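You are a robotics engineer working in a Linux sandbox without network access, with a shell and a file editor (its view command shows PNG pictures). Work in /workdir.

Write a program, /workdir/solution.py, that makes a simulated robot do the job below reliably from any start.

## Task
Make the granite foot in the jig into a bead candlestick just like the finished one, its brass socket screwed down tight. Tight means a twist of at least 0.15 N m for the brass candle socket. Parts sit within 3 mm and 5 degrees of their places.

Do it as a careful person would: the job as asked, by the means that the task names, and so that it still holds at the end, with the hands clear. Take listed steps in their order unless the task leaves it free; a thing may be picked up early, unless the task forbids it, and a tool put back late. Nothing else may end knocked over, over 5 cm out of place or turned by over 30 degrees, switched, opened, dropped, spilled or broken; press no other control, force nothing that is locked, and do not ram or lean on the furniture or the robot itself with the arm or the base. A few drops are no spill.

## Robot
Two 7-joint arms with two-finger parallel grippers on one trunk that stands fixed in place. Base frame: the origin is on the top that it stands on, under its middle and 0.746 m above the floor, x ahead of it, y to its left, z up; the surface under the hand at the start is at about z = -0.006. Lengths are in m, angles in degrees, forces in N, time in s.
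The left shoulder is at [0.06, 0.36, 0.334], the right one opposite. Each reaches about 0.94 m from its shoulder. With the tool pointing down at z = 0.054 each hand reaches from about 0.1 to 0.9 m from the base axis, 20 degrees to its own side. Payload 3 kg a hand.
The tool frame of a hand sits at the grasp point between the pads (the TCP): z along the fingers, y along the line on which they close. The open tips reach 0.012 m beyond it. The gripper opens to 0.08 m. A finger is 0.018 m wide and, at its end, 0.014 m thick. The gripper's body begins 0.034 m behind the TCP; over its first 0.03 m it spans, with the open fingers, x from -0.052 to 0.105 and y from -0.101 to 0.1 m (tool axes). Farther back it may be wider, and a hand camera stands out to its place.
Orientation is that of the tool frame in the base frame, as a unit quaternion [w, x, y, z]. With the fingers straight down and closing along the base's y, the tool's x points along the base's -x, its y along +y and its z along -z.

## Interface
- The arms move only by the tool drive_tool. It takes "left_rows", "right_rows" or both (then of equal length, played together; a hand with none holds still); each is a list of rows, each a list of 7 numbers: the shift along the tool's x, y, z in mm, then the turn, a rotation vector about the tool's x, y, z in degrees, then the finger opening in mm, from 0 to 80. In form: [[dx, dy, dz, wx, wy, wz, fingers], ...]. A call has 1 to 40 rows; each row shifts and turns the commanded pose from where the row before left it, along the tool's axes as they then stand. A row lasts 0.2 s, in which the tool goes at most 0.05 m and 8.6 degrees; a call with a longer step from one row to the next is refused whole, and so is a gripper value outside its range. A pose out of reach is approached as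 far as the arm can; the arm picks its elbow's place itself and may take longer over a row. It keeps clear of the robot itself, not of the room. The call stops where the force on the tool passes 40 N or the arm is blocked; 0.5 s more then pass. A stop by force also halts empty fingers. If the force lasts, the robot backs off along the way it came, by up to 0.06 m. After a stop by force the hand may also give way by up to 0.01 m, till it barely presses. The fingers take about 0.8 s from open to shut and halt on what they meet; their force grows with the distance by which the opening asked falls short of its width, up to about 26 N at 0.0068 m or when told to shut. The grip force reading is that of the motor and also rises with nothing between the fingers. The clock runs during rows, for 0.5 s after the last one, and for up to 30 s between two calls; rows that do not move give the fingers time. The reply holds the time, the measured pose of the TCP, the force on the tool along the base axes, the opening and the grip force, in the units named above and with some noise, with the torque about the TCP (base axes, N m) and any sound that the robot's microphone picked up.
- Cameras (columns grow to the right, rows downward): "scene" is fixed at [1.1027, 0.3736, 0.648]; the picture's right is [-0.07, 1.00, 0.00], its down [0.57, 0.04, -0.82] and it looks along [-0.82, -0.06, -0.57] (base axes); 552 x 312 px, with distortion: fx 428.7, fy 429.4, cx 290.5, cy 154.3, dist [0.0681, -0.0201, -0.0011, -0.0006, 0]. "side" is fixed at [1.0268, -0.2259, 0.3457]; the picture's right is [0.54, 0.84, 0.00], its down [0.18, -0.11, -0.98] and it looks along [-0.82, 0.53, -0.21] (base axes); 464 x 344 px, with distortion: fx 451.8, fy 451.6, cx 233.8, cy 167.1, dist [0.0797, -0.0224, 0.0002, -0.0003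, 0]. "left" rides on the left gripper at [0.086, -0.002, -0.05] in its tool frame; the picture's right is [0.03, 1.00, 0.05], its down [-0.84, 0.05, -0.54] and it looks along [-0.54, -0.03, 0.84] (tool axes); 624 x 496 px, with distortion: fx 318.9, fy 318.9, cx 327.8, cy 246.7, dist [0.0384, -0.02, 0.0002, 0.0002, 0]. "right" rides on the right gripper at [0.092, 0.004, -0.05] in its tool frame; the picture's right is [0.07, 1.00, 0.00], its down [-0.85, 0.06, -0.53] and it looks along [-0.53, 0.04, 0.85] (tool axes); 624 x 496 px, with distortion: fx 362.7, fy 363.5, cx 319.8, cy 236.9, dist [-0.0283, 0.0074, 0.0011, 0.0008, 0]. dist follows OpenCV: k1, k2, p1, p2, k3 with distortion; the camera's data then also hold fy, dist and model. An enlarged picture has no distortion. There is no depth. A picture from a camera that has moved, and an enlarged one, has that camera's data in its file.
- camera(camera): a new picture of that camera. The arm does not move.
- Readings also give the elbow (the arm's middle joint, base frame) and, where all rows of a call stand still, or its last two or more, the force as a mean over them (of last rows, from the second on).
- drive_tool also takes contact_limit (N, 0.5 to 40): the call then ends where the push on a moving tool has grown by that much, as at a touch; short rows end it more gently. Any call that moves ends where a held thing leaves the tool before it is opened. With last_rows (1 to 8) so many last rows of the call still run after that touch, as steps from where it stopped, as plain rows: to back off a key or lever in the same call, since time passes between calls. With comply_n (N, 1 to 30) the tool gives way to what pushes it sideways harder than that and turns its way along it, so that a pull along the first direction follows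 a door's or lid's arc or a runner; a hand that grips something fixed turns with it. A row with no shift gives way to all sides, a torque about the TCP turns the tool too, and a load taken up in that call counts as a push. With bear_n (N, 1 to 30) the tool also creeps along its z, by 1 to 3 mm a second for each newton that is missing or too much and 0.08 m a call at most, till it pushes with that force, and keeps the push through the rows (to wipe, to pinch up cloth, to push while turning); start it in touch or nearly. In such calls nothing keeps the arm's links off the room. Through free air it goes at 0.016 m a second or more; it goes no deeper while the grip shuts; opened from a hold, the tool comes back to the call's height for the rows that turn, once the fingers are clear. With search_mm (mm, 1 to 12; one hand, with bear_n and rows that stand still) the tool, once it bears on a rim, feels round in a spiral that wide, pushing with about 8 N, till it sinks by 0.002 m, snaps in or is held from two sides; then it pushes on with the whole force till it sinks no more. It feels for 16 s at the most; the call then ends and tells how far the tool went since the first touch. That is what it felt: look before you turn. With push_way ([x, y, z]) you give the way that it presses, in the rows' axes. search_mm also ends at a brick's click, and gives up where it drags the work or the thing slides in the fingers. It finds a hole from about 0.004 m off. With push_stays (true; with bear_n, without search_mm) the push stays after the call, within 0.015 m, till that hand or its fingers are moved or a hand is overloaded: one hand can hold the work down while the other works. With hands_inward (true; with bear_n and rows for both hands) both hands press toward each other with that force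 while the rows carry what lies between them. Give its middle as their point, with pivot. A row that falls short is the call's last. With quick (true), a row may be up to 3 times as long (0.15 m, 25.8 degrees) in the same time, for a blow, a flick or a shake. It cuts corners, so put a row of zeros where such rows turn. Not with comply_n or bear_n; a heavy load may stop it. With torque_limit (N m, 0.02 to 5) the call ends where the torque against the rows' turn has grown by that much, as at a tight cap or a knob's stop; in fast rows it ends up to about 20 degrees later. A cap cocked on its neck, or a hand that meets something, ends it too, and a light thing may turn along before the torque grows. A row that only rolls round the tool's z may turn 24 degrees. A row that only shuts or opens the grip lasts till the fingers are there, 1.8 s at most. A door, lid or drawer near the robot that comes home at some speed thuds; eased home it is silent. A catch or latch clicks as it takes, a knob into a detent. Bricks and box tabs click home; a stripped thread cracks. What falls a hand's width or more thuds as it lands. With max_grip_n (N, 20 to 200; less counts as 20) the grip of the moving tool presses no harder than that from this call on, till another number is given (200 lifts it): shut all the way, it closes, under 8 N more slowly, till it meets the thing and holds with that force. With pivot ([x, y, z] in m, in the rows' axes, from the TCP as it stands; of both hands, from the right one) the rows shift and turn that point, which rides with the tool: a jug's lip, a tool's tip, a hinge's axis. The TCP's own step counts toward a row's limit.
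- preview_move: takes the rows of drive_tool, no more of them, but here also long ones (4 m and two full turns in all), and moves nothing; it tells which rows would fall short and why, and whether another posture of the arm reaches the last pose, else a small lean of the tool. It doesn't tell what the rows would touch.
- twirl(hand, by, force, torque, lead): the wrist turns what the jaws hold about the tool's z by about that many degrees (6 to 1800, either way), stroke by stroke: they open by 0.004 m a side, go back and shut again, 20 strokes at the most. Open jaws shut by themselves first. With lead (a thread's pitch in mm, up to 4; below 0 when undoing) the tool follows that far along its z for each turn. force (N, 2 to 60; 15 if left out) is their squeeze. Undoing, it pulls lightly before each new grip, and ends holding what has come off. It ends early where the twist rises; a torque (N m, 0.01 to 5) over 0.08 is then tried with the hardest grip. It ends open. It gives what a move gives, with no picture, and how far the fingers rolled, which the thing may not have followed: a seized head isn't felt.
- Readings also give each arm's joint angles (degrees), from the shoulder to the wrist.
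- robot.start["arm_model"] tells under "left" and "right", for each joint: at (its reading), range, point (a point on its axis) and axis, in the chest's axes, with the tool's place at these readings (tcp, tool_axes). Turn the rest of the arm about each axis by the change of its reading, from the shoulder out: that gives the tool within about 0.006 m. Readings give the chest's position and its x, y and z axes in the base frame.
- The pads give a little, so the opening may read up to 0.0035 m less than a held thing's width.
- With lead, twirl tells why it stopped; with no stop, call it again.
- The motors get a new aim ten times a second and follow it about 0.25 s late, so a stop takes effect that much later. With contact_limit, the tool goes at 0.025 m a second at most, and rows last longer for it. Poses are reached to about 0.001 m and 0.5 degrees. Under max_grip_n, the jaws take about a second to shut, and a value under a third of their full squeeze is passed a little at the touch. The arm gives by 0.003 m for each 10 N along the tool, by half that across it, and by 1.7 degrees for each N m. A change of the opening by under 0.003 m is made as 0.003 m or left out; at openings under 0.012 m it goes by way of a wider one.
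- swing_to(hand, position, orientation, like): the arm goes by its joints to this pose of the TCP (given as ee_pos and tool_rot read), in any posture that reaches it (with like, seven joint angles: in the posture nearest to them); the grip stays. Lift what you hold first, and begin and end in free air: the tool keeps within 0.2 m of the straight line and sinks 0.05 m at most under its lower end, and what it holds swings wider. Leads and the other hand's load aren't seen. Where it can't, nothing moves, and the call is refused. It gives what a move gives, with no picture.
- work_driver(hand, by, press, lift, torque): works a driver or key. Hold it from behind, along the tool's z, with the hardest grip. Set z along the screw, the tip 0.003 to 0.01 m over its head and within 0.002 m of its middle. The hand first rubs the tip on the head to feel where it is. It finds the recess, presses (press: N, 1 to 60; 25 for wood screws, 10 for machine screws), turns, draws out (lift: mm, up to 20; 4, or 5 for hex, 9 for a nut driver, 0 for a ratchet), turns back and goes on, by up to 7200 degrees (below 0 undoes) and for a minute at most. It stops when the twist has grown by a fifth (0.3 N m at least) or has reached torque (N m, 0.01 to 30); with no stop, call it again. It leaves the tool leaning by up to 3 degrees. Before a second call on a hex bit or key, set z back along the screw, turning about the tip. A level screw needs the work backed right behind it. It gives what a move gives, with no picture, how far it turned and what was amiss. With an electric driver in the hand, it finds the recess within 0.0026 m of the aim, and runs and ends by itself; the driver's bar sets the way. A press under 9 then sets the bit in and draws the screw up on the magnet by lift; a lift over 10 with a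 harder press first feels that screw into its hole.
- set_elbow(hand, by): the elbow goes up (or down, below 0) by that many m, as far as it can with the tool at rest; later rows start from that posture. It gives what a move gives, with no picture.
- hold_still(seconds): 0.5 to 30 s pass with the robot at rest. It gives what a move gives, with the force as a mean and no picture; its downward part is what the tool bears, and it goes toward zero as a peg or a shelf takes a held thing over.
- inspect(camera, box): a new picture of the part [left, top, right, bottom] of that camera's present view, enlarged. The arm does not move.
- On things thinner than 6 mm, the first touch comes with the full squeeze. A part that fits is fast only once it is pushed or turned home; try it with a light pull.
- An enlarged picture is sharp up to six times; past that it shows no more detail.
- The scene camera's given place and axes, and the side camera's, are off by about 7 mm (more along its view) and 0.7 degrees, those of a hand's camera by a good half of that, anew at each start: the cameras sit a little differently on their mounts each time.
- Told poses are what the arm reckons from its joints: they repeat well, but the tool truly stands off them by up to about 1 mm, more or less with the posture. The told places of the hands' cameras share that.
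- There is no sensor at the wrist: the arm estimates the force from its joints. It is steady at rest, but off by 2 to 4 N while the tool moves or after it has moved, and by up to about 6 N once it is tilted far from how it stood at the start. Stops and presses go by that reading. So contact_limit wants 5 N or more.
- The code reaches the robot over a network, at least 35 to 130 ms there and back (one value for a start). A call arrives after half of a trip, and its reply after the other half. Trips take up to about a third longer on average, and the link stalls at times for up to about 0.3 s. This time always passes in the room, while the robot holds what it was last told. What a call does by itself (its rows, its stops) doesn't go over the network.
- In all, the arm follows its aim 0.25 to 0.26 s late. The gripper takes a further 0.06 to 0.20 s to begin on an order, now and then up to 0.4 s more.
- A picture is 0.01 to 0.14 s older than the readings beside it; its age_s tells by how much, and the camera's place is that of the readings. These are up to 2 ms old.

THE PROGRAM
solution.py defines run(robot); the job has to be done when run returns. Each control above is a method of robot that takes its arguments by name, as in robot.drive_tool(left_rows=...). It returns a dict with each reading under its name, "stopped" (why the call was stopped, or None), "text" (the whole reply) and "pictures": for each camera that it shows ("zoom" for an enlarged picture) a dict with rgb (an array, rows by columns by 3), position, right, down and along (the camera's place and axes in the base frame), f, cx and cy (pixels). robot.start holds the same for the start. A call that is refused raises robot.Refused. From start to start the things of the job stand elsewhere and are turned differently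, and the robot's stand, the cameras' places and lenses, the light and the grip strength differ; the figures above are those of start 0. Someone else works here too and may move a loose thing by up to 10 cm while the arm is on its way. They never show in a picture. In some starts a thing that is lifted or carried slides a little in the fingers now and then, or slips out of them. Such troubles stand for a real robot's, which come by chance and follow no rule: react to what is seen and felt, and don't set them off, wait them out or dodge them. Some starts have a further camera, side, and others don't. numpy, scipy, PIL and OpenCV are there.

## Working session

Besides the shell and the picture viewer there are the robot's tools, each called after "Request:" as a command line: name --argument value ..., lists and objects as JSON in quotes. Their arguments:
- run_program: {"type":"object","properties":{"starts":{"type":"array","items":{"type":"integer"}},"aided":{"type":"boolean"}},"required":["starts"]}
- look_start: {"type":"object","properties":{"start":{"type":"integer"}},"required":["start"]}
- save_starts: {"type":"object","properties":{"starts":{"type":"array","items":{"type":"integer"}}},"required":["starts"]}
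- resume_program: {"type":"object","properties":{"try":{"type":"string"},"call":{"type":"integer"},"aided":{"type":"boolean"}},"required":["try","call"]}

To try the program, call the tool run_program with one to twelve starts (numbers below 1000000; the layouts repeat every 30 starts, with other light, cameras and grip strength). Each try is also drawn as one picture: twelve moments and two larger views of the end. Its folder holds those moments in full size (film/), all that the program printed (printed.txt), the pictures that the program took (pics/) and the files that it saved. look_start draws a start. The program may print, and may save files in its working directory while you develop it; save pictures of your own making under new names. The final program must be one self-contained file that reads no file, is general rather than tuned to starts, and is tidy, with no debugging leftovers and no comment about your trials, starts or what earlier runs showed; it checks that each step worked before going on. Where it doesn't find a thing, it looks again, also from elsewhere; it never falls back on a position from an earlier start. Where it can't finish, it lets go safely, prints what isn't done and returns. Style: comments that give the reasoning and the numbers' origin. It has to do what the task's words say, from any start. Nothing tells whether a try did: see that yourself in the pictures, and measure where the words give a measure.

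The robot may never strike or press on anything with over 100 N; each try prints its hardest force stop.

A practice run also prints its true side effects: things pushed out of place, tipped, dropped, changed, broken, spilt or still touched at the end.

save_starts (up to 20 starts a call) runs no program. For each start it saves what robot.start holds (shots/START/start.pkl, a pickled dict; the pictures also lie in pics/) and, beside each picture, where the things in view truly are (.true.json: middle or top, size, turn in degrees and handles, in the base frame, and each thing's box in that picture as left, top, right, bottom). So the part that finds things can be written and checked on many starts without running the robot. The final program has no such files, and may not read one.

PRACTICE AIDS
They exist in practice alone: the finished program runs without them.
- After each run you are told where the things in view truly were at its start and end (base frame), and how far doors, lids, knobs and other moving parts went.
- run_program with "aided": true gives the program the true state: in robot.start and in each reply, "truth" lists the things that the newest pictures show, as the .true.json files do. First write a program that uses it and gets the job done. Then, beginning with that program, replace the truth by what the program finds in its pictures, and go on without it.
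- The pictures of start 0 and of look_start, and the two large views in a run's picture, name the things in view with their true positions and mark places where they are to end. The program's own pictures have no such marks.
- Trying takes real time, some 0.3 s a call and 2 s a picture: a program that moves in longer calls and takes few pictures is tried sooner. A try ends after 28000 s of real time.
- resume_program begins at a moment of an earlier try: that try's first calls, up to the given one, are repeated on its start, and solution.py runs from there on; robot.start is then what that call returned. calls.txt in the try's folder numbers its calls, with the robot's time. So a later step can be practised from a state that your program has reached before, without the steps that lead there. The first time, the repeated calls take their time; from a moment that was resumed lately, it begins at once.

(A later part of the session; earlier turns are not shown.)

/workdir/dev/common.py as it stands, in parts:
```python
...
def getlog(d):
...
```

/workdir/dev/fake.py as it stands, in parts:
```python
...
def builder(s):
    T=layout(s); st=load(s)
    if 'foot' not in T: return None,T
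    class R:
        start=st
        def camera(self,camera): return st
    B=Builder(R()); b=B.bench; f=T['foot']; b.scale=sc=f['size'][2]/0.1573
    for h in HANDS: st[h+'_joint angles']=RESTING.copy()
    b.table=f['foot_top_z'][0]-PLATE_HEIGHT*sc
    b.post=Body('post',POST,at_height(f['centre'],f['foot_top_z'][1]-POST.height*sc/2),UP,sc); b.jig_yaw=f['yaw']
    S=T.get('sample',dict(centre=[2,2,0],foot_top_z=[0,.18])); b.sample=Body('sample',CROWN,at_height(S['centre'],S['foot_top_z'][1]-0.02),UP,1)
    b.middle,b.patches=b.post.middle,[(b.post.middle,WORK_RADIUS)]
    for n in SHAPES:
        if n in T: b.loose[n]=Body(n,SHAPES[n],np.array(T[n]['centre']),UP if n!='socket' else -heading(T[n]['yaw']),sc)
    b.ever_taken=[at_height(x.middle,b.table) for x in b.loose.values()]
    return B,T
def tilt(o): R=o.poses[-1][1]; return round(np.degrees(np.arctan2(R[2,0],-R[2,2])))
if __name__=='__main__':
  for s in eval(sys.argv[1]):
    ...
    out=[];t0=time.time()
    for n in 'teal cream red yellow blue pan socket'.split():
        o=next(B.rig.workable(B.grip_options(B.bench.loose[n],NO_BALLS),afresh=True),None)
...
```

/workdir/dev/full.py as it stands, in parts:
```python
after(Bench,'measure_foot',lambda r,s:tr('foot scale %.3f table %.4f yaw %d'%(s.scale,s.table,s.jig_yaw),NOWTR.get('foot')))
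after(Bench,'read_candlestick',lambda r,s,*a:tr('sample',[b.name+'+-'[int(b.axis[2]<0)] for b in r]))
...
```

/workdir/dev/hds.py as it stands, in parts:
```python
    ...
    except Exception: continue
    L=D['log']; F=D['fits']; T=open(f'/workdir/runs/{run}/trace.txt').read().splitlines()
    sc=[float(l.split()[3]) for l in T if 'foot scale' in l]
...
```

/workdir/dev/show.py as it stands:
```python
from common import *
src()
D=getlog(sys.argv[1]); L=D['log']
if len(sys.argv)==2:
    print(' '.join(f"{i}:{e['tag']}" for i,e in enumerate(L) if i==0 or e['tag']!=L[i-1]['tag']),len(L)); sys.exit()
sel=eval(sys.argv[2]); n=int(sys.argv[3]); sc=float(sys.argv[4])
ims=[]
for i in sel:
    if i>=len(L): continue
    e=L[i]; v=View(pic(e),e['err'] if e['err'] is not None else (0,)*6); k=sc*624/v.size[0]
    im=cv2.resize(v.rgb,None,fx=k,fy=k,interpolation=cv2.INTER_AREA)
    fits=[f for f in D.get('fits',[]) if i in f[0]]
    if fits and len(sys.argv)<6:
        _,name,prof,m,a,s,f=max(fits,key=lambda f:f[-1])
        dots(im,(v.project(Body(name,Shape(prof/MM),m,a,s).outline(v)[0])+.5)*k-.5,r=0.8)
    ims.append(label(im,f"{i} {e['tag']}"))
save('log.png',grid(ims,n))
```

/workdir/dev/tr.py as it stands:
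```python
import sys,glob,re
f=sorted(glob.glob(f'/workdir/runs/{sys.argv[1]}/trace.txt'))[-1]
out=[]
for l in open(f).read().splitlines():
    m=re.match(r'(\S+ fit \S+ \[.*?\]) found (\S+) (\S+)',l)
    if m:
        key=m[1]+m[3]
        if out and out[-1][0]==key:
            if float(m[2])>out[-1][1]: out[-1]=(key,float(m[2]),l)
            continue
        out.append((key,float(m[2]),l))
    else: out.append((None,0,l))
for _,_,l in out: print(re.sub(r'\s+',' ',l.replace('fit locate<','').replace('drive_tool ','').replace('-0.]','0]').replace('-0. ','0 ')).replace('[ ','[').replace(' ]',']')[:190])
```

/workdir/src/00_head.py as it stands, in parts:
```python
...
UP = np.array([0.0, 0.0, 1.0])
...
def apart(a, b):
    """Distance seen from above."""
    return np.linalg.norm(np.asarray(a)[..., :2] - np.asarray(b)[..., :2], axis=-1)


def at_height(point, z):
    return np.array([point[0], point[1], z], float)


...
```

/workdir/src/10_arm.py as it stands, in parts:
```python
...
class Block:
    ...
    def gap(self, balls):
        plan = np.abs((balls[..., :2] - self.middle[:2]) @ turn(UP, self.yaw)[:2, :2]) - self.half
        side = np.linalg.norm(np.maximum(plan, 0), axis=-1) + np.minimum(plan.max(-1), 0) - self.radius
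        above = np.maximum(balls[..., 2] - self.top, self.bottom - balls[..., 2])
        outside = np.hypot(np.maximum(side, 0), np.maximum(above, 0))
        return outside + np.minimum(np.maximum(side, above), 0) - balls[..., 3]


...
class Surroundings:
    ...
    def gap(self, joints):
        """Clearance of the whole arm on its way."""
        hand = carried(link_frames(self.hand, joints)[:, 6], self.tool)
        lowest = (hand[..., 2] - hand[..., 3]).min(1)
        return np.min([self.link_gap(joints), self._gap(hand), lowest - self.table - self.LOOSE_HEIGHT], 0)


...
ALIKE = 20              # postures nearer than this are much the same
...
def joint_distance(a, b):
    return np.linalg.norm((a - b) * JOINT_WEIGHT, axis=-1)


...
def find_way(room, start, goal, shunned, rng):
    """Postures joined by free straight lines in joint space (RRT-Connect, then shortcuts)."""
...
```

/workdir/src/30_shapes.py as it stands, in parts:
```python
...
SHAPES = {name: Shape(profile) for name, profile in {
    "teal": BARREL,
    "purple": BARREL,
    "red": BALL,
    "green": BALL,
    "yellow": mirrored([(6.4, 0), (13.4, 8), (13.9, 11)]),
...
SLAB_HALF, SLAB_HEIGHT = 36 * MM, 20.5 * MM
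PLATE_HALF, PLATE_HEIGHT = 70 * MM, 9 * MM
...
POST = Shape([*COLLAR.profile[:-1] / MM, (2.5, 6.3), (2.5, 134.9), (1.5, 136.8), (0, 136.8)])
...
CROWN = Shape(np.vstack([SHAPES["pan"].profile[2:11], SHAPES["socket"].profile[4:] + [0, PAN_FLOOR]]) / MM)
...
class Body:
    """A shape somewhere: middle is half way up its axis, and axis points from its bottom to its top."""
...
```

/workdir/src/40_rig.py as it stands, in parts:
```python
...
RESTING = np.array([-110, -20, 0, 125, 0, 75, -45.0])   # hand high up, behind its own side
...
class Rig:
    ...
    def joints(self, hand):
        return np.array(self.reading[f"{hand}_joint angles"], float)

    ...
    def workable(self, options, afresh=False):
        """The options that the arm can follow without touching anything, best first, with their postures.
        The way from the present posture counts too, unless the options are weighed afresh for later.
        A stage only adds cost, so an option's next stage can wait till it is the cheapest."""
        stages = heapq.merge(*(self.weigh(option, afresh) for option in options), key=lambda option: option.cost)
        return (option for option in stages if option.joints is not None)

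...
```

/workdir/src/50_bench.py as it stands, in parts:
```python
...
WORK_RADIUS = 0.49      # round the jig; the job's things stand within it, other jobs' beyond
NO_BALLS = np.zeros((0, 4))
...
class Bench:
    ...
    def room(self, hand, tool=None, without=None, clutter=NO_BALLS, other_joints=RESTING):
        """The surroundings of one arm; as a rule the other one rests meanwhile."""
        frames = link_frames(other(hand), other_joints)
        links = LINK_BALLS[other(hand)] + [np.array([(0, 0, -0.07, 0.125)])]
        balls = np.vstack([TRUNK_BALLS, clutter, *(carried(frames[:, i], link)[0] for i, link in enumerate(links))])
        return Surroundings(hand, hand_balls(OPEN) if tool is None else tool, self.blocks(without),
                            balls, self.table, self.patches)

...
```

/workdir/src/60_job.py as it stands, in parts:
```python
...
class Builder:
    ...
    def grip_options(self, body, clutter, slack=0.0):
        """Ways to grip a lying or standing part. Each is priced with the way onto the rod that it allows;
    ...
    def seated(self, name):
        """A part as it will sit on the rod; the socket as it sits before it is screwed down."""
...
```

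```bash
cd /workdir/dev; python tr.py 044_start97 2>/dev/null | sed -n '/added pan/,$p' | grep "went\|!!\|fit_resting.*0\.[4-9].*socket" | cut -c1-180 | uniq -c -f1 | head -22; echo; python tr.py 044_start100 2>/dev/null | sed -n '/added cream/,$p' | grep "went\|!!\|fit_resting.*0\.[4-9].* red" | cut -c1-180 | uniq -c -f1 | head -32
```

```text
      1 446/119 went look down right cost 0.3 tilt 33 60 [74. -25. 1. 140. 8. 96. 13.] gap 45.0 
      1 446/124 fit_resting [123] found 0.57 socket at [113.8 -107.1 4.2] axis [-0.93 -0.36 -0.01] s 1.019 err [-0.2 -1.1 -0.8]
      1 476/124 went grip the socket part left cost 13.3 tilt 40 True [80. 34. 0. 110. 7. 75. 7.] gap 24.0 
      1 477/125 !! pick<add the socket part is no longer where it was seen
      1 480/125 went look down left cost 0.6 tilt 33 0 [75. -9. -10. 128. 29. 77. 55.] gap 45.0 
      1 480/134 fit_resting [133] found 0.49 socket at [21.7 -137.5 3.] axis [-0.81 -0.5 0.3] s 1.028 err [0.7 0.5 -1.]
      2 507/134 !! find_way<travel there is no free way for the right arm
      1 507/134 !! find_way<travel there is no free way for the left arm
      1 507/134 !! find_way<travel there is no free way for the right arm
      1 507/134 !! find_way<travel there is no free way for the left arm
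      3 507/134 !! find_way<travel there is no free way for the right arm
      1 507/134 !! go<pick could not get into place to grip the socket part: there is no free way for the right arm
      8 507/134 !! find_way<travel there is no free way for the right arm
      1 507/134 !! go<pick could not get into place to grip the socket part: there is no free way for the right arm
      1 546/134 went look down left cost 1.5 tilt 33 0 [61. -10. 15. 129. 36. 73. 61.] gap 45.0 
      1 546/139 fit_resting [138] found 0.65 socket at [21.7 -137.2 3.] axis [-0.81 -0.5 0.31] s 1.028 err [0.7 0.8 -1.]
      8 569/139 !! find_way<travel there is no free way for the right arm
      1 569/139 !! go<pick could not get into place to grip the socket part: there is no free way for the right arm
      1 569/139 !! find_way<travel there is no free way for the left arm
      7 569/139 !! find_way<travel there is no free way for the right arm
      1 569/139 !! go<pick could not get into place to grip the socket part: there is no free way for the right arm
      1 608/139 went look down left cost 1.5 tilt 33 0 [61. -10. 15. 129. 36. 73. 61.] gap 45.0 

      1 236/80 went look down right cost 0.4 tilt 33 0 [10. -38. 1. 150. 7. 100. 10.] gap 45.0 
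      1 236/85 fit_resting [84] found 0.63 red at [248.5 -320.6 12.1] axis [0 0. 1.] s 1.017 err [0.5 0.4 -0.9]
      1 281/85 went grip the red part left cost 4.3 tilt -8 False [72. 43. 2. 94. 7. 37. -50.] gap 22.8 
      1 284/86 !! pick<add the red part is no longer where it was seen
      1 290/86 went look down left cost 0.6 tilt 33 30 [65. 30. -2. 79. 36. 72. 82.] gap 45.0 
      1 290/92 fit_resting [91] found 0.70 red at [193.3 -397.5 12.1] axis [-0.01 0.01 1.] s 1.016 err [1.3 -1.5 -0.9]
      1 308/92 !! call<swing swing_to was refused: it found no way there; nothing moved
      1 308/92 !! missed swing left [47. 55. 35. 90. -7. 28. -59.] now [62. -2. 5. 113. 10. 69. -10.]
      1 308/92 !! travel<travel the left arm would not swing there
      1 308/92 !! go<pick could not get into place to grip the red part: the left arm would not swing there
      1 321/92 !! call<swing swing_to was refused: it found no way there; nothing moved
      1 321/92 !! missed swing left [44. 60. 40. 86. -16. 31. -56.] now [57. 16. 14. 105. 3. 58. -23.]
      1 321/92 !! travel<travel the left arm would not swing there
      1 341/92 !! missed swing left [-38. -2. 15. 109. -18. 87. -50.] now [-20. -2. -2. 108. -19. 87. -50.]
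      1 354/92 !! missed swing right [39. 1. -34. 140. -93. 12. -58.] now [20. 1. -16. 140. -93. 13. -58.]
      1 374/92 !! call<swing swing_to was refused: it found no way there; nothing moved
      1 374/92 !! missed swing right [3. 7. 9. 164. 158. -21. -11.] now [7. 10. 0 157. 115. -16. -12.]
      1 374/92 !! travel<travel the right arm would not swing there
      1 374/92 !! go<pick could not get into place to grip the red part: the right arm would not swing there
      1 379/92 went look down right cost 1.0 tilt 33 330 [-17. -50. -1. 158. 7. 105. 13.] gap 45.0 
      1 379/97 fit_resting [96] found 0.66 red at [192.6 -395.6 12.1] axis [-0.01 0 1.] s 1.015 err [0.6 0.4 -0.9]
      1 410/97 !! go<pick could not get into place to grip the red part: the arm would not get through
      1 423/97 !! call<swing swing_to was refused: it found no way there; nothing moved
      1 423/97 !! missed swing left [45. 64. 44. 79. -30. 42. -50.] now [42. 55. 38. 93. -9. 27. -59.]
      1 423/97 !! travel<travel the left arm would not swing there
      1 459/97 !! call<swing swing_to was refused: it found no way there; nothing moved
      1 459/97 !! missed swing right [71. 34. -62. 158. -155. -30. -65.] now [65. -11. -36. 156. -92. -21. -22.]
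      1 459/97 !! travel<travel the right arm would not swing there
      1 476/97 !! call<swing swing_to was refused: it found no way there; nothing moved
      1 476/97 !! missed swing left [51. 52. 31. 94. 43. 18. 82.] now [30. 18. 11. 85. 24. 58. -6.]
      1 476/97 !! travel<travel the left arm would not swing there
      1 479/97 !! go<pick could not get into place to grip the red part: the arm would not get through
```

```bash
cd /workdir/dev; python show.py 044_start97 "[125,126,127,128]" 2 0.6 x; cp ../view/log.png ../view/a.png; python show.py 044_start100 "[92,93,94,95]" 2 0.6 x; python - <<'EOF'
import cv2,numpy as np
a,b=cv2.imread('/workdir/view/a.png'),cv2.imread('/workdir/view/log.png')
h=min(len(a),len(b)); cv2.imwrite('/workdir/view/log.png',np.hstack([a[:h],b[:h]]))
EOF
cat moved.py | head -50
```

```text
from common import *
for run in sorted(glob.glob('/workdir/runs/'+sys.argv[1])):
    run=run.split('/')[-1]
    try: L=getlog(run)['log']
    except Exception: continue
    last={}; out=[]
    for i,e in enumerate(L):
        for k,t in e['truth'].items():
            c=np.array(t['centre'])
            if k in last and 'letter' not in k and np.linalg.norm(c-last[k])>0.004 and abs(c[2]-last[k][2])<0.01: out.append('%s %dmm@%d(%s)'%(k,np.linalg.norm(c-last[k])*1e3,e['t'],e['tag'][:14]))
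            last[k]=c
    print(run,out)
```

View /workdir/view/log.png

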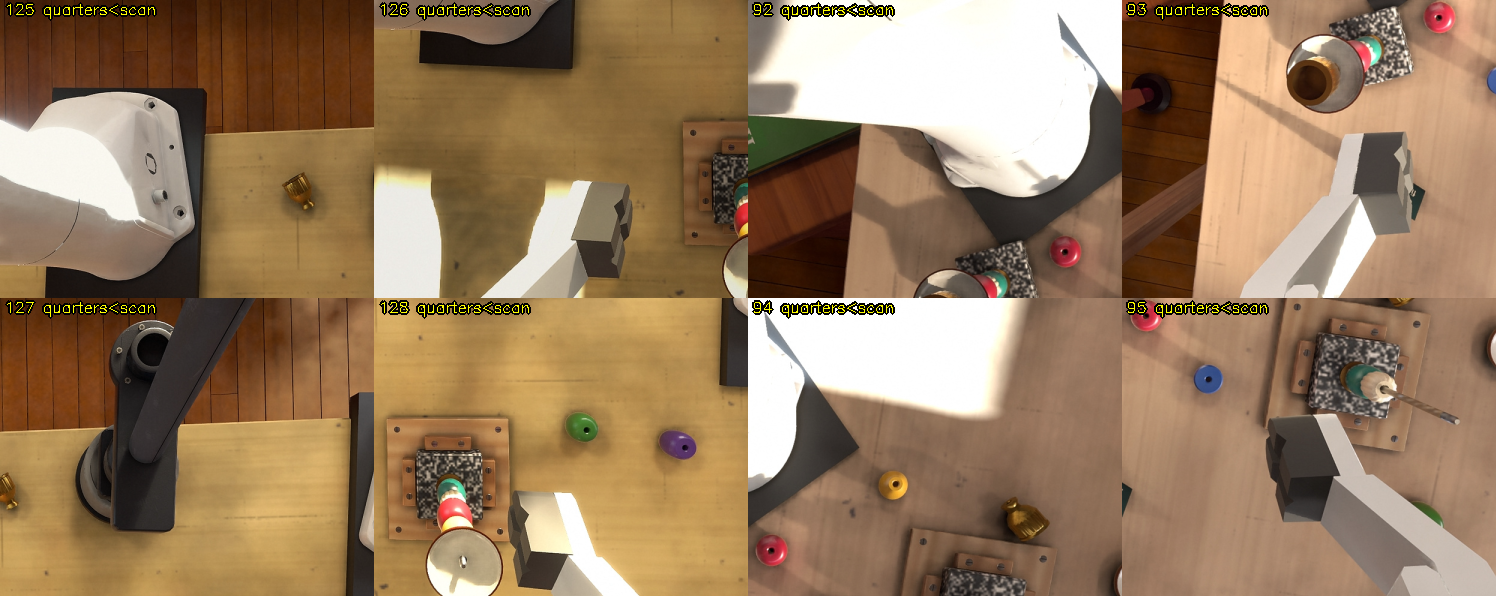

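```bash
cd /workdir/dev; cat > hard.py <<'EOF'
from fake import *
def from_run(run,stack):
    L=getlog(run)['log']; T=L[-1]['truth']
    B,_=builder(1); b=B.bench
    l=[l for l in open(f"/workdir/runs/{run}/trace.txt") if 'foot scale' in l][0].split()
    sc=b.scale=float(l[3]); b.table=float(l[5]); b.jig_yaw=float(l[7])
    b.post=Body('post',POST,at_height(T['foot']['centre'],b.table+(SLAB_HEIGHT+PLATE_HEIGHT+POST.height/2)*sc),UP,sc)
    S=T['sample']; b.sample=Body('sample',CROWN,at_height(S['centre'],S['foot_top_z'][1]-0.02),UP,1)
    b.middle,b.patches=b.post.middle,[(b.post.middle,WORK_RADIUS)]
    b.loose={}
    for f in getlog(run)['fits']:
        if f[1] in T and f[1] in SHAPES and f[1] not in stack and f[-1]>0.4 and apart(f[3],T[f[1]]['centre'])<0.005: b.loose[f[1]]=Body(f[1],SHAPES[f[1]],f[3],f[4],sc)
    for n in stack: b.stack.append(B.seated(n))
    b.ever_taken=[at_height(x.middle,b.table) for x in b.loose.values()]
    return B
ALL='teal cream red yellow blue pan socket'.split()
def show(B,n,k=14,slack=0):
    seen=[]
    for o in B.rig.workable(B.grip_options(B.bench.loose[n],NO_BALLS,slack),afresh=True):
        if any(joint_distance(o.joints,j)<ALIKE for j in seen): continue
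        seen.append(o.joints); room=B.bench.room(o.hand); t0=time.time()
        try: w=len(find_way(room,RESTING,o.joints,[],B.rig.rng))
        except Setback: w='NO'
        print(o.hand,'%.1f'%o.cost,'tilt',tilt(o),'fetch' if o.detail else '',o.joints.round().astype(int),'above',o.above,'gap %.0f'%(room.gap(o.joints[None])[0]*1e3),'way',w,'%.0fs'%(time.time()-t0),flush=True)
        if len(seen)==k: break
if __name__=='__main__':
    show(from_run(sys.argv[1],ALL[:ALL.index(sys.argv[2])]),sys.argv[2])
EOF
(python hard.py 044_start97 socket > o1.txt 2>&1 &  python hard.py 044_start100 red > o2.txt 2>&1; wait); cat o1.txt; echo; cat o2.txt
```

```text
right 5.8 tilt -24  [  16  -32  102  161 -144  -13 -128] above 0 gap 16 way NO 3s
right 6.1 tilt 32  [  25  -42  105  160 -144  -15   64] above 0 gap 16 way NO 3s
right 7.4 tilt 20  [  13  -25  104  161 -152  -11   55] above 0 gap 15 way NO 3s
right 7.5 tilt 36  [  30  -48   89  163 -138  -19   46] above 0.04 gap 12 way NO 2s
left 8.6 tilt 32  [-141  -70 -107  111  -72  100    7] above 0 gap 3 way NO 2s
left 8.7 tilt 36  [ 45  64  68 107 -67  99   4] above 0 gap 2 way NO 3s
right 9.4 tilt -28  [  28  -35   88  161 -155  -17 -122] above 0.04 gap 7 way NO 2s
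right 10.1 tilt -16  [ -2 -14 135 163 144 -10 -50] above 0 gap 11 way NO 3s
right 11.5 tilt 24  [  27  -32   86  161 -154  -20   58] above 0.04 gap 5 way NO 2s
right 11.9 tilt -12  [157  10 -25 161 147 -14 -47] above 0 gap 2 way NO 3s
right 12.0 tilt -12  [-18  -9 147 164 138 -11 -50] above 0 gap 13 way NO 3s
right 25.8 tilt 16 fetch [  23  -27   74  164 -138  -19   16] above 0.04 gap 5 way NO 2s

left 8.8 tilt -28  [ 46  58  37  86 -11  30 -59] above 0 gap 13 way 3 0s
right 16.1 tilt -24  [  71   29  -61  157 -159  -29  -59] above 0 gap 21 way NO 3s
```

```bash
cd /workdir && wc -l src/*.py && cat src/00_head.py src/10_arm.py
```

```text
    78 src/00_head.py
   308 src/10_arm.py
   196 src/20_vision.py
   228 src/30_shapes.py
   186 src/35_find.py
   311 src/40_rig.py
   358 src/50_bench.py
   511 src/60_job.py
  2176 total
"""Build a bead candlestick like the finished sample and screw its socket down."""

import contextlib
import heapq
import itertools
from dataclasses import dataclass, replace
from functools import cache, partial

import cv2
import numpy as np
from scipy import ndimage
from scipy.optimize import least_squares
from scipy.spatial import Delaunay
from scipy.spatial.transform import Rotation

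MM = 0.001
UP = np.array([0.0, 0.0, 1.0])
HANDS = ("left", "right")


class Setback(Exception):
    """A step did not work; the message says what was seen or felt."""


class Missing(Setback):
    """A part was looked for everywhere in vain."""


class GivenUp(Exception):
    """A step has failed too often to be tried again."""


class Slipped(Exception):
    """The part in the hand has left the fingers."""


def unit(v):
    v = np.asarray(v, float)
    return v / (np.linalg.norm(v, axis=-1, keepdims=True) + 1e-12)


def apart(a, b):
    """Distance seen from above."""
    return np.linalg.norm(np.asarray(a)[..., :2] - np.asarray(b)[..., :2], axis=-1)


def at_height(point, z):
    return np.array([point[0], point[1], z], float)


def heading(yaw):
    return np.array([np.cos(np.radians(yaw)), np.sin(np.radians(yaw)), 0.0])


def turn(axis, degrees):
    """Rotation matrix about an axis."""
    return Rotation.from_rotvec(unit(axis) * np.radians(degrees)).as_matrix()


def angle_between(a, b):
    return np.degrees(np.arccos(np.clip(unit(a) @ unit(b), -1, 1)))


def frame_about(axis):
    """Some right-handed frame whose third column is the axis."""
    axis = unit(axis)
    first = unit(np.cross([0, 1, 0] if abs(axis[2]) > 0.7 else UP, axis))
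    return np.column_stack([first, np.cross(axis, first), axis])


def grid_points(*ranges):
    return np.stack(np.meshgrid(*ranges, indexing="ij"), -1).reshape(-1, len(ranges))


def tool_rotation(yaw, tilt):
    """Fingers down, turned by yaw about the vertical, then tilted about their
    closing line. A positive tilt lifts the camera; at 33 degrees it looks straight down."""
    return turn(UP, yaw) @ np.diag([-1.0, 1.0, -1.0]) @ turn([0, 1, 0], tilt)


# ---------------------------------------------------------------------------
# The arms: kinematics, clearance and free ways
# ---------------------------------------------------------------------------
# The robot's own moves ignore the room, so the program works out postures and ways itself.

SHOULDER = {"left": np.array([0.06, 0.36, 0.334]), "right": np.array([0.06, -0.36, 0.334])}
# The axes in arm_model are those of a Franka Panda. These are its modified Denavit-Hartenberg
# rows (a, d, alpha), ending at the TCP, and the way from readings to its angles.
LINKS = [(0, 0, 0), (0, 0, -90), (0, 0.316, 90), (0.0825, 0, 90),
         (-0.0825, 0.384, -90), (0, 0, 90), (0.088, 0.207, 90)]
JOINT_SIGN = {"left": np.array([-1, 1, -1, -1, -1, -1, -1]), "right": np.array([1, 1, 1, -1, 1, -1, 1])}
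JOINT_ZERO = np.array([0, 0, 0, 0, 0, 180, 180])
JOINT_LOW = np.array([-164, -99, -164, 6, -164, -33, -209])
JOINT_HIGH = np.array([164, 99, 164, 174, 164, 179, 119])


def link_frames(hand, joints):
    """The seven links' 4 x 4 frames for each posture; the last is the tool's."""
    angles = np.radians(np.atleast_2d(joints) * JOINT_SIGN[hand] + JOINT_ZERO)
    frame, frames = np.eye(4), []
    frame[:3, 3] = SHOULDER[hand]
    for (a, d, alpha), angle in zip(LINKS, angles.T):
        ca, sa, c, s = np.cos(np.radians(alpha)), np.sin(np.radians(alpha)), np.cos(angle), np.sin(angle)
        step = np.tile([[0, 0, 0, a], [0, 0, -sa, -sa * d], [0, 0, ca, ca * d], [0, 0, 0, 1]], (len(c), 1, 1))
        step[:, :3, 0] = np.column_stack([c, s * ca, s * sa])
        step[:, :3, 1] = np.column_stack([-s, c * ca, c * sa])
        frame = frame @ step
        frames.append(frame)
    return np.stack(frames, 1)


def joint_room(joints):
    """Degrees left to the nearest end of a joint's range."""
    return np.minimum(joints - JOINT_LOW, JOINT_HIGH - joints).min(-1)


def postures_for(hand, position, rotation):
    """The postures that reach a pose, in closed form, for every third degree of the last joint."""
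    q7 = np.radians(np.arange(JOINT_LOW[6], JOINT_HIGH[6], 3.0) * JOINT_SIGN[hand][6] + 180)[:, None]
    x6 = rotation[:, 0] * np.cos(q7) - rotation[:, 1] * np.sin(q7)
    y6 = -rotation[:, 2]
    wrist = position + 0.207 * y6 - 0.088 * x6 - SHOULDER[hand]
    upper, fore = np.hypot(0.316, 0.0825), np.hypot(0.384, 0.0825)

    def dot(a, b):
        return (a * b).sum(1, keepdims=True)

    found = []
    with np.errstate(invalid="ignore"):
        # The distance from shoulder to wrist sets the elbow's angle ...
        q4 = (np.arccos((upper ** 2 + fore ** 2 - dot(wrist, wrist)) / (2 * upper * fore))
              + np.arctan2(0.316, 0.0825) + np.arctan2(0.384, 0.0825) - 2 * np.pi)
        across = 0.0825 * np.cos(q4) + 0.316 * np.sin(q4) - 0.0825
        along = 0.316 * np.cos(q4) - 0.0825 * np.sin(q4) + 0.384
        a, b = dot(wrist, x6), dot(wrist, y6)
        # ... and the forearm and the shoulder each have two ways to fit that triangle.
        for bend, flip in itertools.product((1, -1), repeat=2):
            q6 = (np.arctan2(a, b) + bend * np.arccos(along / np.hypot(a, b)) + 0.5) % (2 * np.pi) - 0.5
            z5, x5 = x6 * np.sin(q6) + y6 * np.cos(q6), x6 * np.cos(q6) - y6 * np.sin(q6)
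            x4 = (wrist - along * z5) / across
            q5 = np.arctan2(-dot(x5, np.cross(x4, z5)), dot(x5, x4))
            x3, z3 = x4 * np.cos(q4) - z5 * np.sin(q4), x4 * np.sin(q4) + z5 * np.cos(q4)
            q1, q2 = np.arctan2(flip * z3[:, 1:2], flip * z3[:, :1]), flip * np.arccos(z3[:, 2:])
            z2 = np.hstack([-np.sin(q1), np.cos(q1), 0 * q1])
            q3 = np.arctan2(dot(x3, z2), dot(x3, np.cross(z2, z3)))
            found.append(np.hstack([q1, q2, q3, q4, q5, q6, q7]))
        joints = (np.degrees(np.concatenate(found)) - JOINT_ZERO) * JOINT_SIGN[hand]
        return joints[joint_room(joints) > 3]


def jacobians(frames):
    """Tool motion per joint motion; a radian counts like a quarter of a metre."""
    axes, origins = frames[..., :3, 2], frames[..., :3, 3]
    return np.concatenate([np.cross(axes, origins[:, -1:] - origins), 0.25 * axes], 2).transpose(0, 2, 1)


def follow(hand, joints, poses):
    """Postures (start, pose, joint) when rows lead each start through the poses, and which starts
    get through. Rows move the joints as little as they can, so the same is done here."""
    joints, track = np.atleast_2d(joints), []
    through = np.ones(len(joints), bool)
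    for position, rotation in poses:
        before = joints
        for _ in range(3):
            frames = link_frames(hand, joints)
            twist = Rotation.from_matrix(rotation @ frames[:, 6, :3, :3].transpose(0, 2, 1)).as_rotvec()
            miss = np.hstack([position - frames[:, 6, :3, 3], 0.25 * twist])[..., None]
            slopes = jacobians(frames)
            back = slopes.transpose(0, 2, 1)
            change = back @ np.linalg.solve(slopes @ back + 1e-5 * np.eye(6), miss)
            joints = joints + JOINT_SIGN[hand] * np.degrees(change[..., 0])
        through &= (np.abs(miss).max((1, 2)) < MM) & (np.abs(joints - before).max(1) < 30) & (joint_room(joints) > 2)
        track.append(joints)
    return np.stack(track, 1), through


def ball_row(first, last, radius, count):
    return [(*point, radius) for point in np.linspace(first, last, count)]


# Balls (x, y, z, radius) that wrap links 1 to 6 in their own frames. The left arm mirrors the right.
LINK_BALLS = {"right": [np.array(balls) for balls in (
    [(0, -0.075, 0, 0.06), (0, -0.03, 0, 0.06), (0, -0.03, -0.07, 0.06)],
    [(0, 0, 0.075, 0.06), (0, -0.06, 0.035, 0.06), (0, -0.12, 0, 0.06), (0, -0.17, 0, 0.06)],
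    [(0, 0, -0.1, 0.06), (0.02, 0.01, -0.05, 0.055), (0.08, 0.06, 0, 0.055), (0.08, 0.02, 0, 0.055)],
    [(0, 0, 0.06, 0.055), (0, 0, 0.02, 0.055), (-0.06, 0.05, 0.01, 0.055), (-0.08, 0.095, 0, 0.06)],
    [(0, 0, -0.22, 0.06), (0, 0.05, -0.18, 0.05), *ball_row((0, 0.08, -0.14), (0, 0.095, -0.05), 0.033, 4),
     (0, 0.07, 0, 0.06)],
    [(0, 0, 0.025, 0.056), (0.04, 0.01, 0.02, 0.054), (0.085, -0.01, 0, 0.052), (0.085, 0.04, 0, 0.054)])]}
LINK_BALLS["left"] = [balls * ([1, 1, -1, 1] if i % 2 else [1, -1, 1, 1])
                      for i, balls in enumerate(LINK_BALLS["right"])]


def hand_balls(opening):
    """Balls that wrap the hand in the tool frame. The edges that come nearest the work get small ones."""
    balls = ball_row((0, 0, -0.115), (0, 0, -0.15), 0.05, 2)                        # flange
    balls += ball_row((0, -0.062, -0.122), (0, 0.062, -0.122), 0.03, 2)             # its buttons
    balls += ball_row((0.03, 0, -0.1), (0.08, 0, -0.083), 0.007, 7) + [(0.1, 0, -0.071, 0.024)]     # camera
    balls += [(-0.036, 0, -0.065, 0.018)]                                           # box on the other side
    for z in (-0.05, -0.08):
        balls += ball_row((-0.048, -0.016, z), (-0.048, 0.016, z), 0.006, 4)
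        balls += ball_row((0, -0.083, z - 0.004), (0, 0.083, z - 0.004), 0.021, 9)  # body
    for side in (-1, 1):
        balls += ball_row((side * 0.0135, -0.096, -0.0395), (side * 0.0135, 0.096, -0.0395), 0.006, 17)
        y = side * opening / 2
        balls += ball_row((0, y + side * 0.007, -0.002), (0, y + side * 0.016, -0.028), 0.0105, 4)
        balls += ball_row((-0.003, y + side * 0.007, 0.005), (0.003, y + side * 0.007, 0.005), 0.008, 2)
    return np.array(balls)


def carried(frames, balls):
    """Balls given in a moving frame, placed for each of its poses."""
    centres = balls[:, :3] @ frames[:, :3, :3].transpose(0, 2, 1) + frames[:, None, :3, 3]
    return np.dstack([centres, np.broadcast_to(balls[:, 3], centres.shape[:2])])


def pose_frames(poses):
    frames = np.tile(np.eye(4), (len(poses), 1, 1))
    frames[:, :3, 3], frames[:, :3, :3] = zip(*poses)
    return frames


@dataclass
class Block:
    """An upright obstacle: a rectangle grown by a radius, between two heights."""
    middle: np.ndarray
    top: float
    radius: float = 0.0
    half: tuple = (0.0, 0.0)
    yaw: float = 0.0
    bottom: float = -1.0

    def corners(self):
        ways = np.array([heading(yaw) for yaw in range(15, 360, 30)])
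        ring = (np.sign(ways) * [*self.half, 0] + ways * self.radius) @ turn(UP, self.yaw).T
        return np.vstack([ring + at_height(self.middle, z) for z in (max(self.bottom, -0.005), self.top)])

    def gap(self, balls):
        plan = np.abs((balls[..., :2] - self.middle[:2]) @ turn(UP, self.yaw)[:2, :2]) - self.half
        side = np.linalg.norm(np.maximum(plan, 0), axis=-1) + np.minimum(plan.max(-1), 0) - self.radius
        above = np.maximum(balls[..., 2] - self.top, self.bottom - balls[..., 2])
        outside = np.hypot(np.maximum(side, 0), np.maximum(above, 0))
        return outside + np.minimum(np.maximum(side, above), 0) - balls[..., 3]


# The trunk, measured in pictures: the mast's drum and bracket, each arm's pedestal and column ...
TRUNK_BLOCKS = [Block(np.zeros(3), 0.045, 0.056), Block(np.zeros(3), 0.09, 0.04),
                Block(np.array([-0.017, 0, 0]), 0.122, 0.028, (0.066, 0), bottom=0.075)]
for _shoulder in SHOULDER.values():
    TRUNK_BLOCKS += [Block(_shoulder - [0.04, 0, 0], 0.05, 0.075, (0.04, 0.015)),
                     Block(_shoulder - [0.025, 0, 0], 0.11, 0.062, (0.025, 0)), Block(_shoulder, 0.3, 0.058)]
# ... and the mast's pole, which leans back, with the head on top.
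TRUNK_BALLS = np.array(ball_row((-0.003, 0, 0.12), (-0.11, 0, 0.73), 0.023, 28) + [(-0.1, 0, 0.88, 0.17)])
BASE_PLATES = [Block(shoulder - [0.032, 0, 0], 0.004, half=(0.13, 0.105)) for shoulder in SHOULDER.values()]
OWN_GAP = 0.012         # swings that come nearer than about this to the robot itself may be refused
ELBOW_DOUBT = 0.012     # a swing ends some degrees from the posture asked for, so links get extra room


def ball_gap(balls, others):
    """Least gap between two sets of balls, per pose."""
    a, b = balls[..., :3], others[..., :3]
    squares = (a * a).sum(-1)[..., None] + (b * b).sum(-1)[..., None, :] - 2 * a @ np.swapaxes(b, -1, -2)
    return (np.sqrt(np.abs(squares)) - balls[..., 3:] - others[..., None, :, 3]).min((-1, -2))


@dataclass
class Surroundings:
    """What one arm has to keep clear of."""
    hand: str
    tool: np.ndarray        # balls round the hand and what it holds
    blocks: list            # things on the table
    balls: np.ndarray       # the mast's pole, the other arm and unknown things
    table: float
    patches: list           # middle and radius of the places where the arm may come low

    UNSEEN_HEIGHT = 0.31    # beyond them stand things as tall as a leaflet stand
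    LOOSE_HEIGHT = 0.042    # loose things may be anywhere, so swings pass over all of them

    def _gap(self, balls, doubt=0.0, own_gap=OWN_GAP):
        inside = [radius - apart(balls, middle) for middle, radius in self.patches]
        gaps = np.max([balls[..., 2] - self.UNSEEN_HEIGHT, *inside], 0) - balls[..., 3]
        for blocks, extra in ((self.blocks, doubt), (TRUNK_BLOCKS, own_gap)):
            for block in blocks:
                near = balls[..., 2] - balls[..., 3] < block.top + 0.06
                if near.any():
                    gaps[near] = np.minimum(gaps[near], block.gap(balls[near]) - extra)
        return np.minimum(np.minimum(gaps.min(1), ball_gap(balls, self.balls) - own_gap), 0.045)

    def hand_gap(self, poses, own_gap=MM):
        """Clearance of the hand alone. The table is left out: the fingers work just over it."""
        return self._gap(carried(pose_frames(poses), self.tool), own_gap=own_gap).min()

    def link_gap(self, joints):
        """Clearance of the links, and of hand and wrist from their own shoulder."""
        frames = link_frames(self.hand, joints)
        links = [carried(frames[:, i], balls) for i, balls in enumerate(LINK_BALLS[self.hand])]
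        hand = carried(frames[:, 6], self.tool[self.tool[:, 3] > 0.01])
        moving = np.hstack(links[2:])
        own = np.minimum(ball_gap(np.hstack([links[4][:, 2:], links[5], hand]), np.hstack(links[:2])) - OWN_GAP,
                         ball_gap(hand[:, 4:], links[4][:, :4]) + 0.01)
        return np.min([self._gap(moving, ELBOW_DOUBT), own,
                       (moving[..., 2] - moving[..., 3]).min(1) - self.table - self.LOOSE_HEIGHT], 0)

    def gap(self, joints):
        """Clearance of the whole arm on its way."""
        hand = carried(link_frames(self.hand, joints)[:, 6], self.tool)
        lowest = (hand[..., 2] - hand[..., 3]).min(1)
        return np.min([self.link_gap(joints), self._gap(hand), lowest - self.table - self.LOOSE_HEIGHT], 0)


JOINT_WEIGHT = np.array([1, 1, 1, 1, 0.7, 0.7, 0.4])   # roughly how far each joint throws the hand
ALIKE = 20              # postures nearer than this are much the same
DRAWN_IN = (-72, 0, 150, 0, 102)    # joints 2 to 6 with the hand 0.17 m from the shoulder's axis
TRAVEL_GAP = 0.025


def joint_distance(a, b):
    return np.linalg.norm((a - b) * JOINT_WEIGHT, axis=-1)


def ordinary_postures(rng, count):
    """Random ones with the elbow up and the fingers about down. Swings to odd postures often go astray."""
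    joints = rng.uniform([-150, -60, -25, 70, -40, -40, -180], [150, 30, 25, 160, 40, 40, 90], (count, 7))
    joints[:, 5] += 170 - joints[:, 1] - joints[:, 3]
    return joints[joint_room(joints) > 12]


def find_way(room, start, goal, shunned, rng):
    """Postures joined by free straight lines in joint space (RRT-Connect, then shortcuts)."""
    ends = np.array([start, goal])
    end_gaps = room.gap(ends)

    def free_part(first, last):
        line = np.linspace(first, last, int(joint_distance(first, last) / 3) + 2)
        # Near an end that is tight itself, the way only has to be about as clear as that end.
        away = joint_distance(line[:, None], ends)
        needed = np.minimum((end_gaps - 2 * MM + 0.4 * MM * np.maximum(away - 10, 0)).min(1), TRAVEL_GAP)
        for posture in shunned:
            needed[joint_distance(line, posture) < min(ALIKE, 0.7 * joint_distance(ends, posture).min())] = np.inf
        for at in range(1, len(line), 24):
            blocked = np.flatnonzero(room.gap(line[at:at + 24]) < needed[at:at + 24])
            if len(blocked):
                return line[max(at + blocked[0] - 2, 0)], False
        return last, True

    def grow(tree, target):
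        branch = min(tree, key=lambda way: joint_distance(way[-1], target))
        reached, arrived = free_part(branch[-1], target)
        tree.append(branch + [reached])
        return reached, arrived

    trees = [[[start]], [[goal]]]
    joined = grow(trees[0], goal)[1]
    for attempt in range(300):
        if joined:
            break
        side = attempt % 2
        targets, node = ordinary_postures(rng, 24), trees[side][rng.integers(len(trees[side]))][-1]
        if attempt % 3 == 1:        # some joints change, from a posture that is already reached
            targets = node + (targets - node) * rng.random(targets.shape) * (rng.random(targets.shape) < 0.6)
        elif attempt % 3 == 2:      # the arm is drawn in, as it has to be to pass the mast
            targets[:, :6] = [node[0], *DRAWN_IN]
        reached, _ = grow(trees[side], targets[room.gap(targets).argmax()])
        joined = grow(trees[1 - side], reached)[1]
    if not joined:
        raise Setback(f"there is no free way for the {room.hand} arm")
    way = trees[0][-1] + trees[1][-1][-2::-1]
    for _ in range(3):
        points = [point for a, b in zip(way, way[1:]) for point in np.linspace(a, b, 3, endpoint=False)] + way[-1:]
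        way = [points.pop()]
        while points:
            index = next((i for i in range(len(points) - 1) if free_part(way[-1], points[i])[1]), len(points) - 1)
            way.append(points[index])
            del points[index:]
    return way[::-1]


def short_legs(hand, way):
    """The ends of a way's legs, halved where they bow or dip much: there swing_to would pick a way of its own."""
    for first, last in zip(way, way[1:]):
        path = link_frames(hand, np.linspace(first, last, 9))[:, 6, :3, 3]
        if (np.abs(last - first).max() > 100 or path[:, 2].min() < path[[0, -1], 2].min() - 0.02
                or np.linalg.norm(path - np.linspace(path[0], path[-1], 9), axis=1).max() > 0.1):
            yield from short_legs(hand, [first, (first + last) / 2, last])
        else:
            yield last
```

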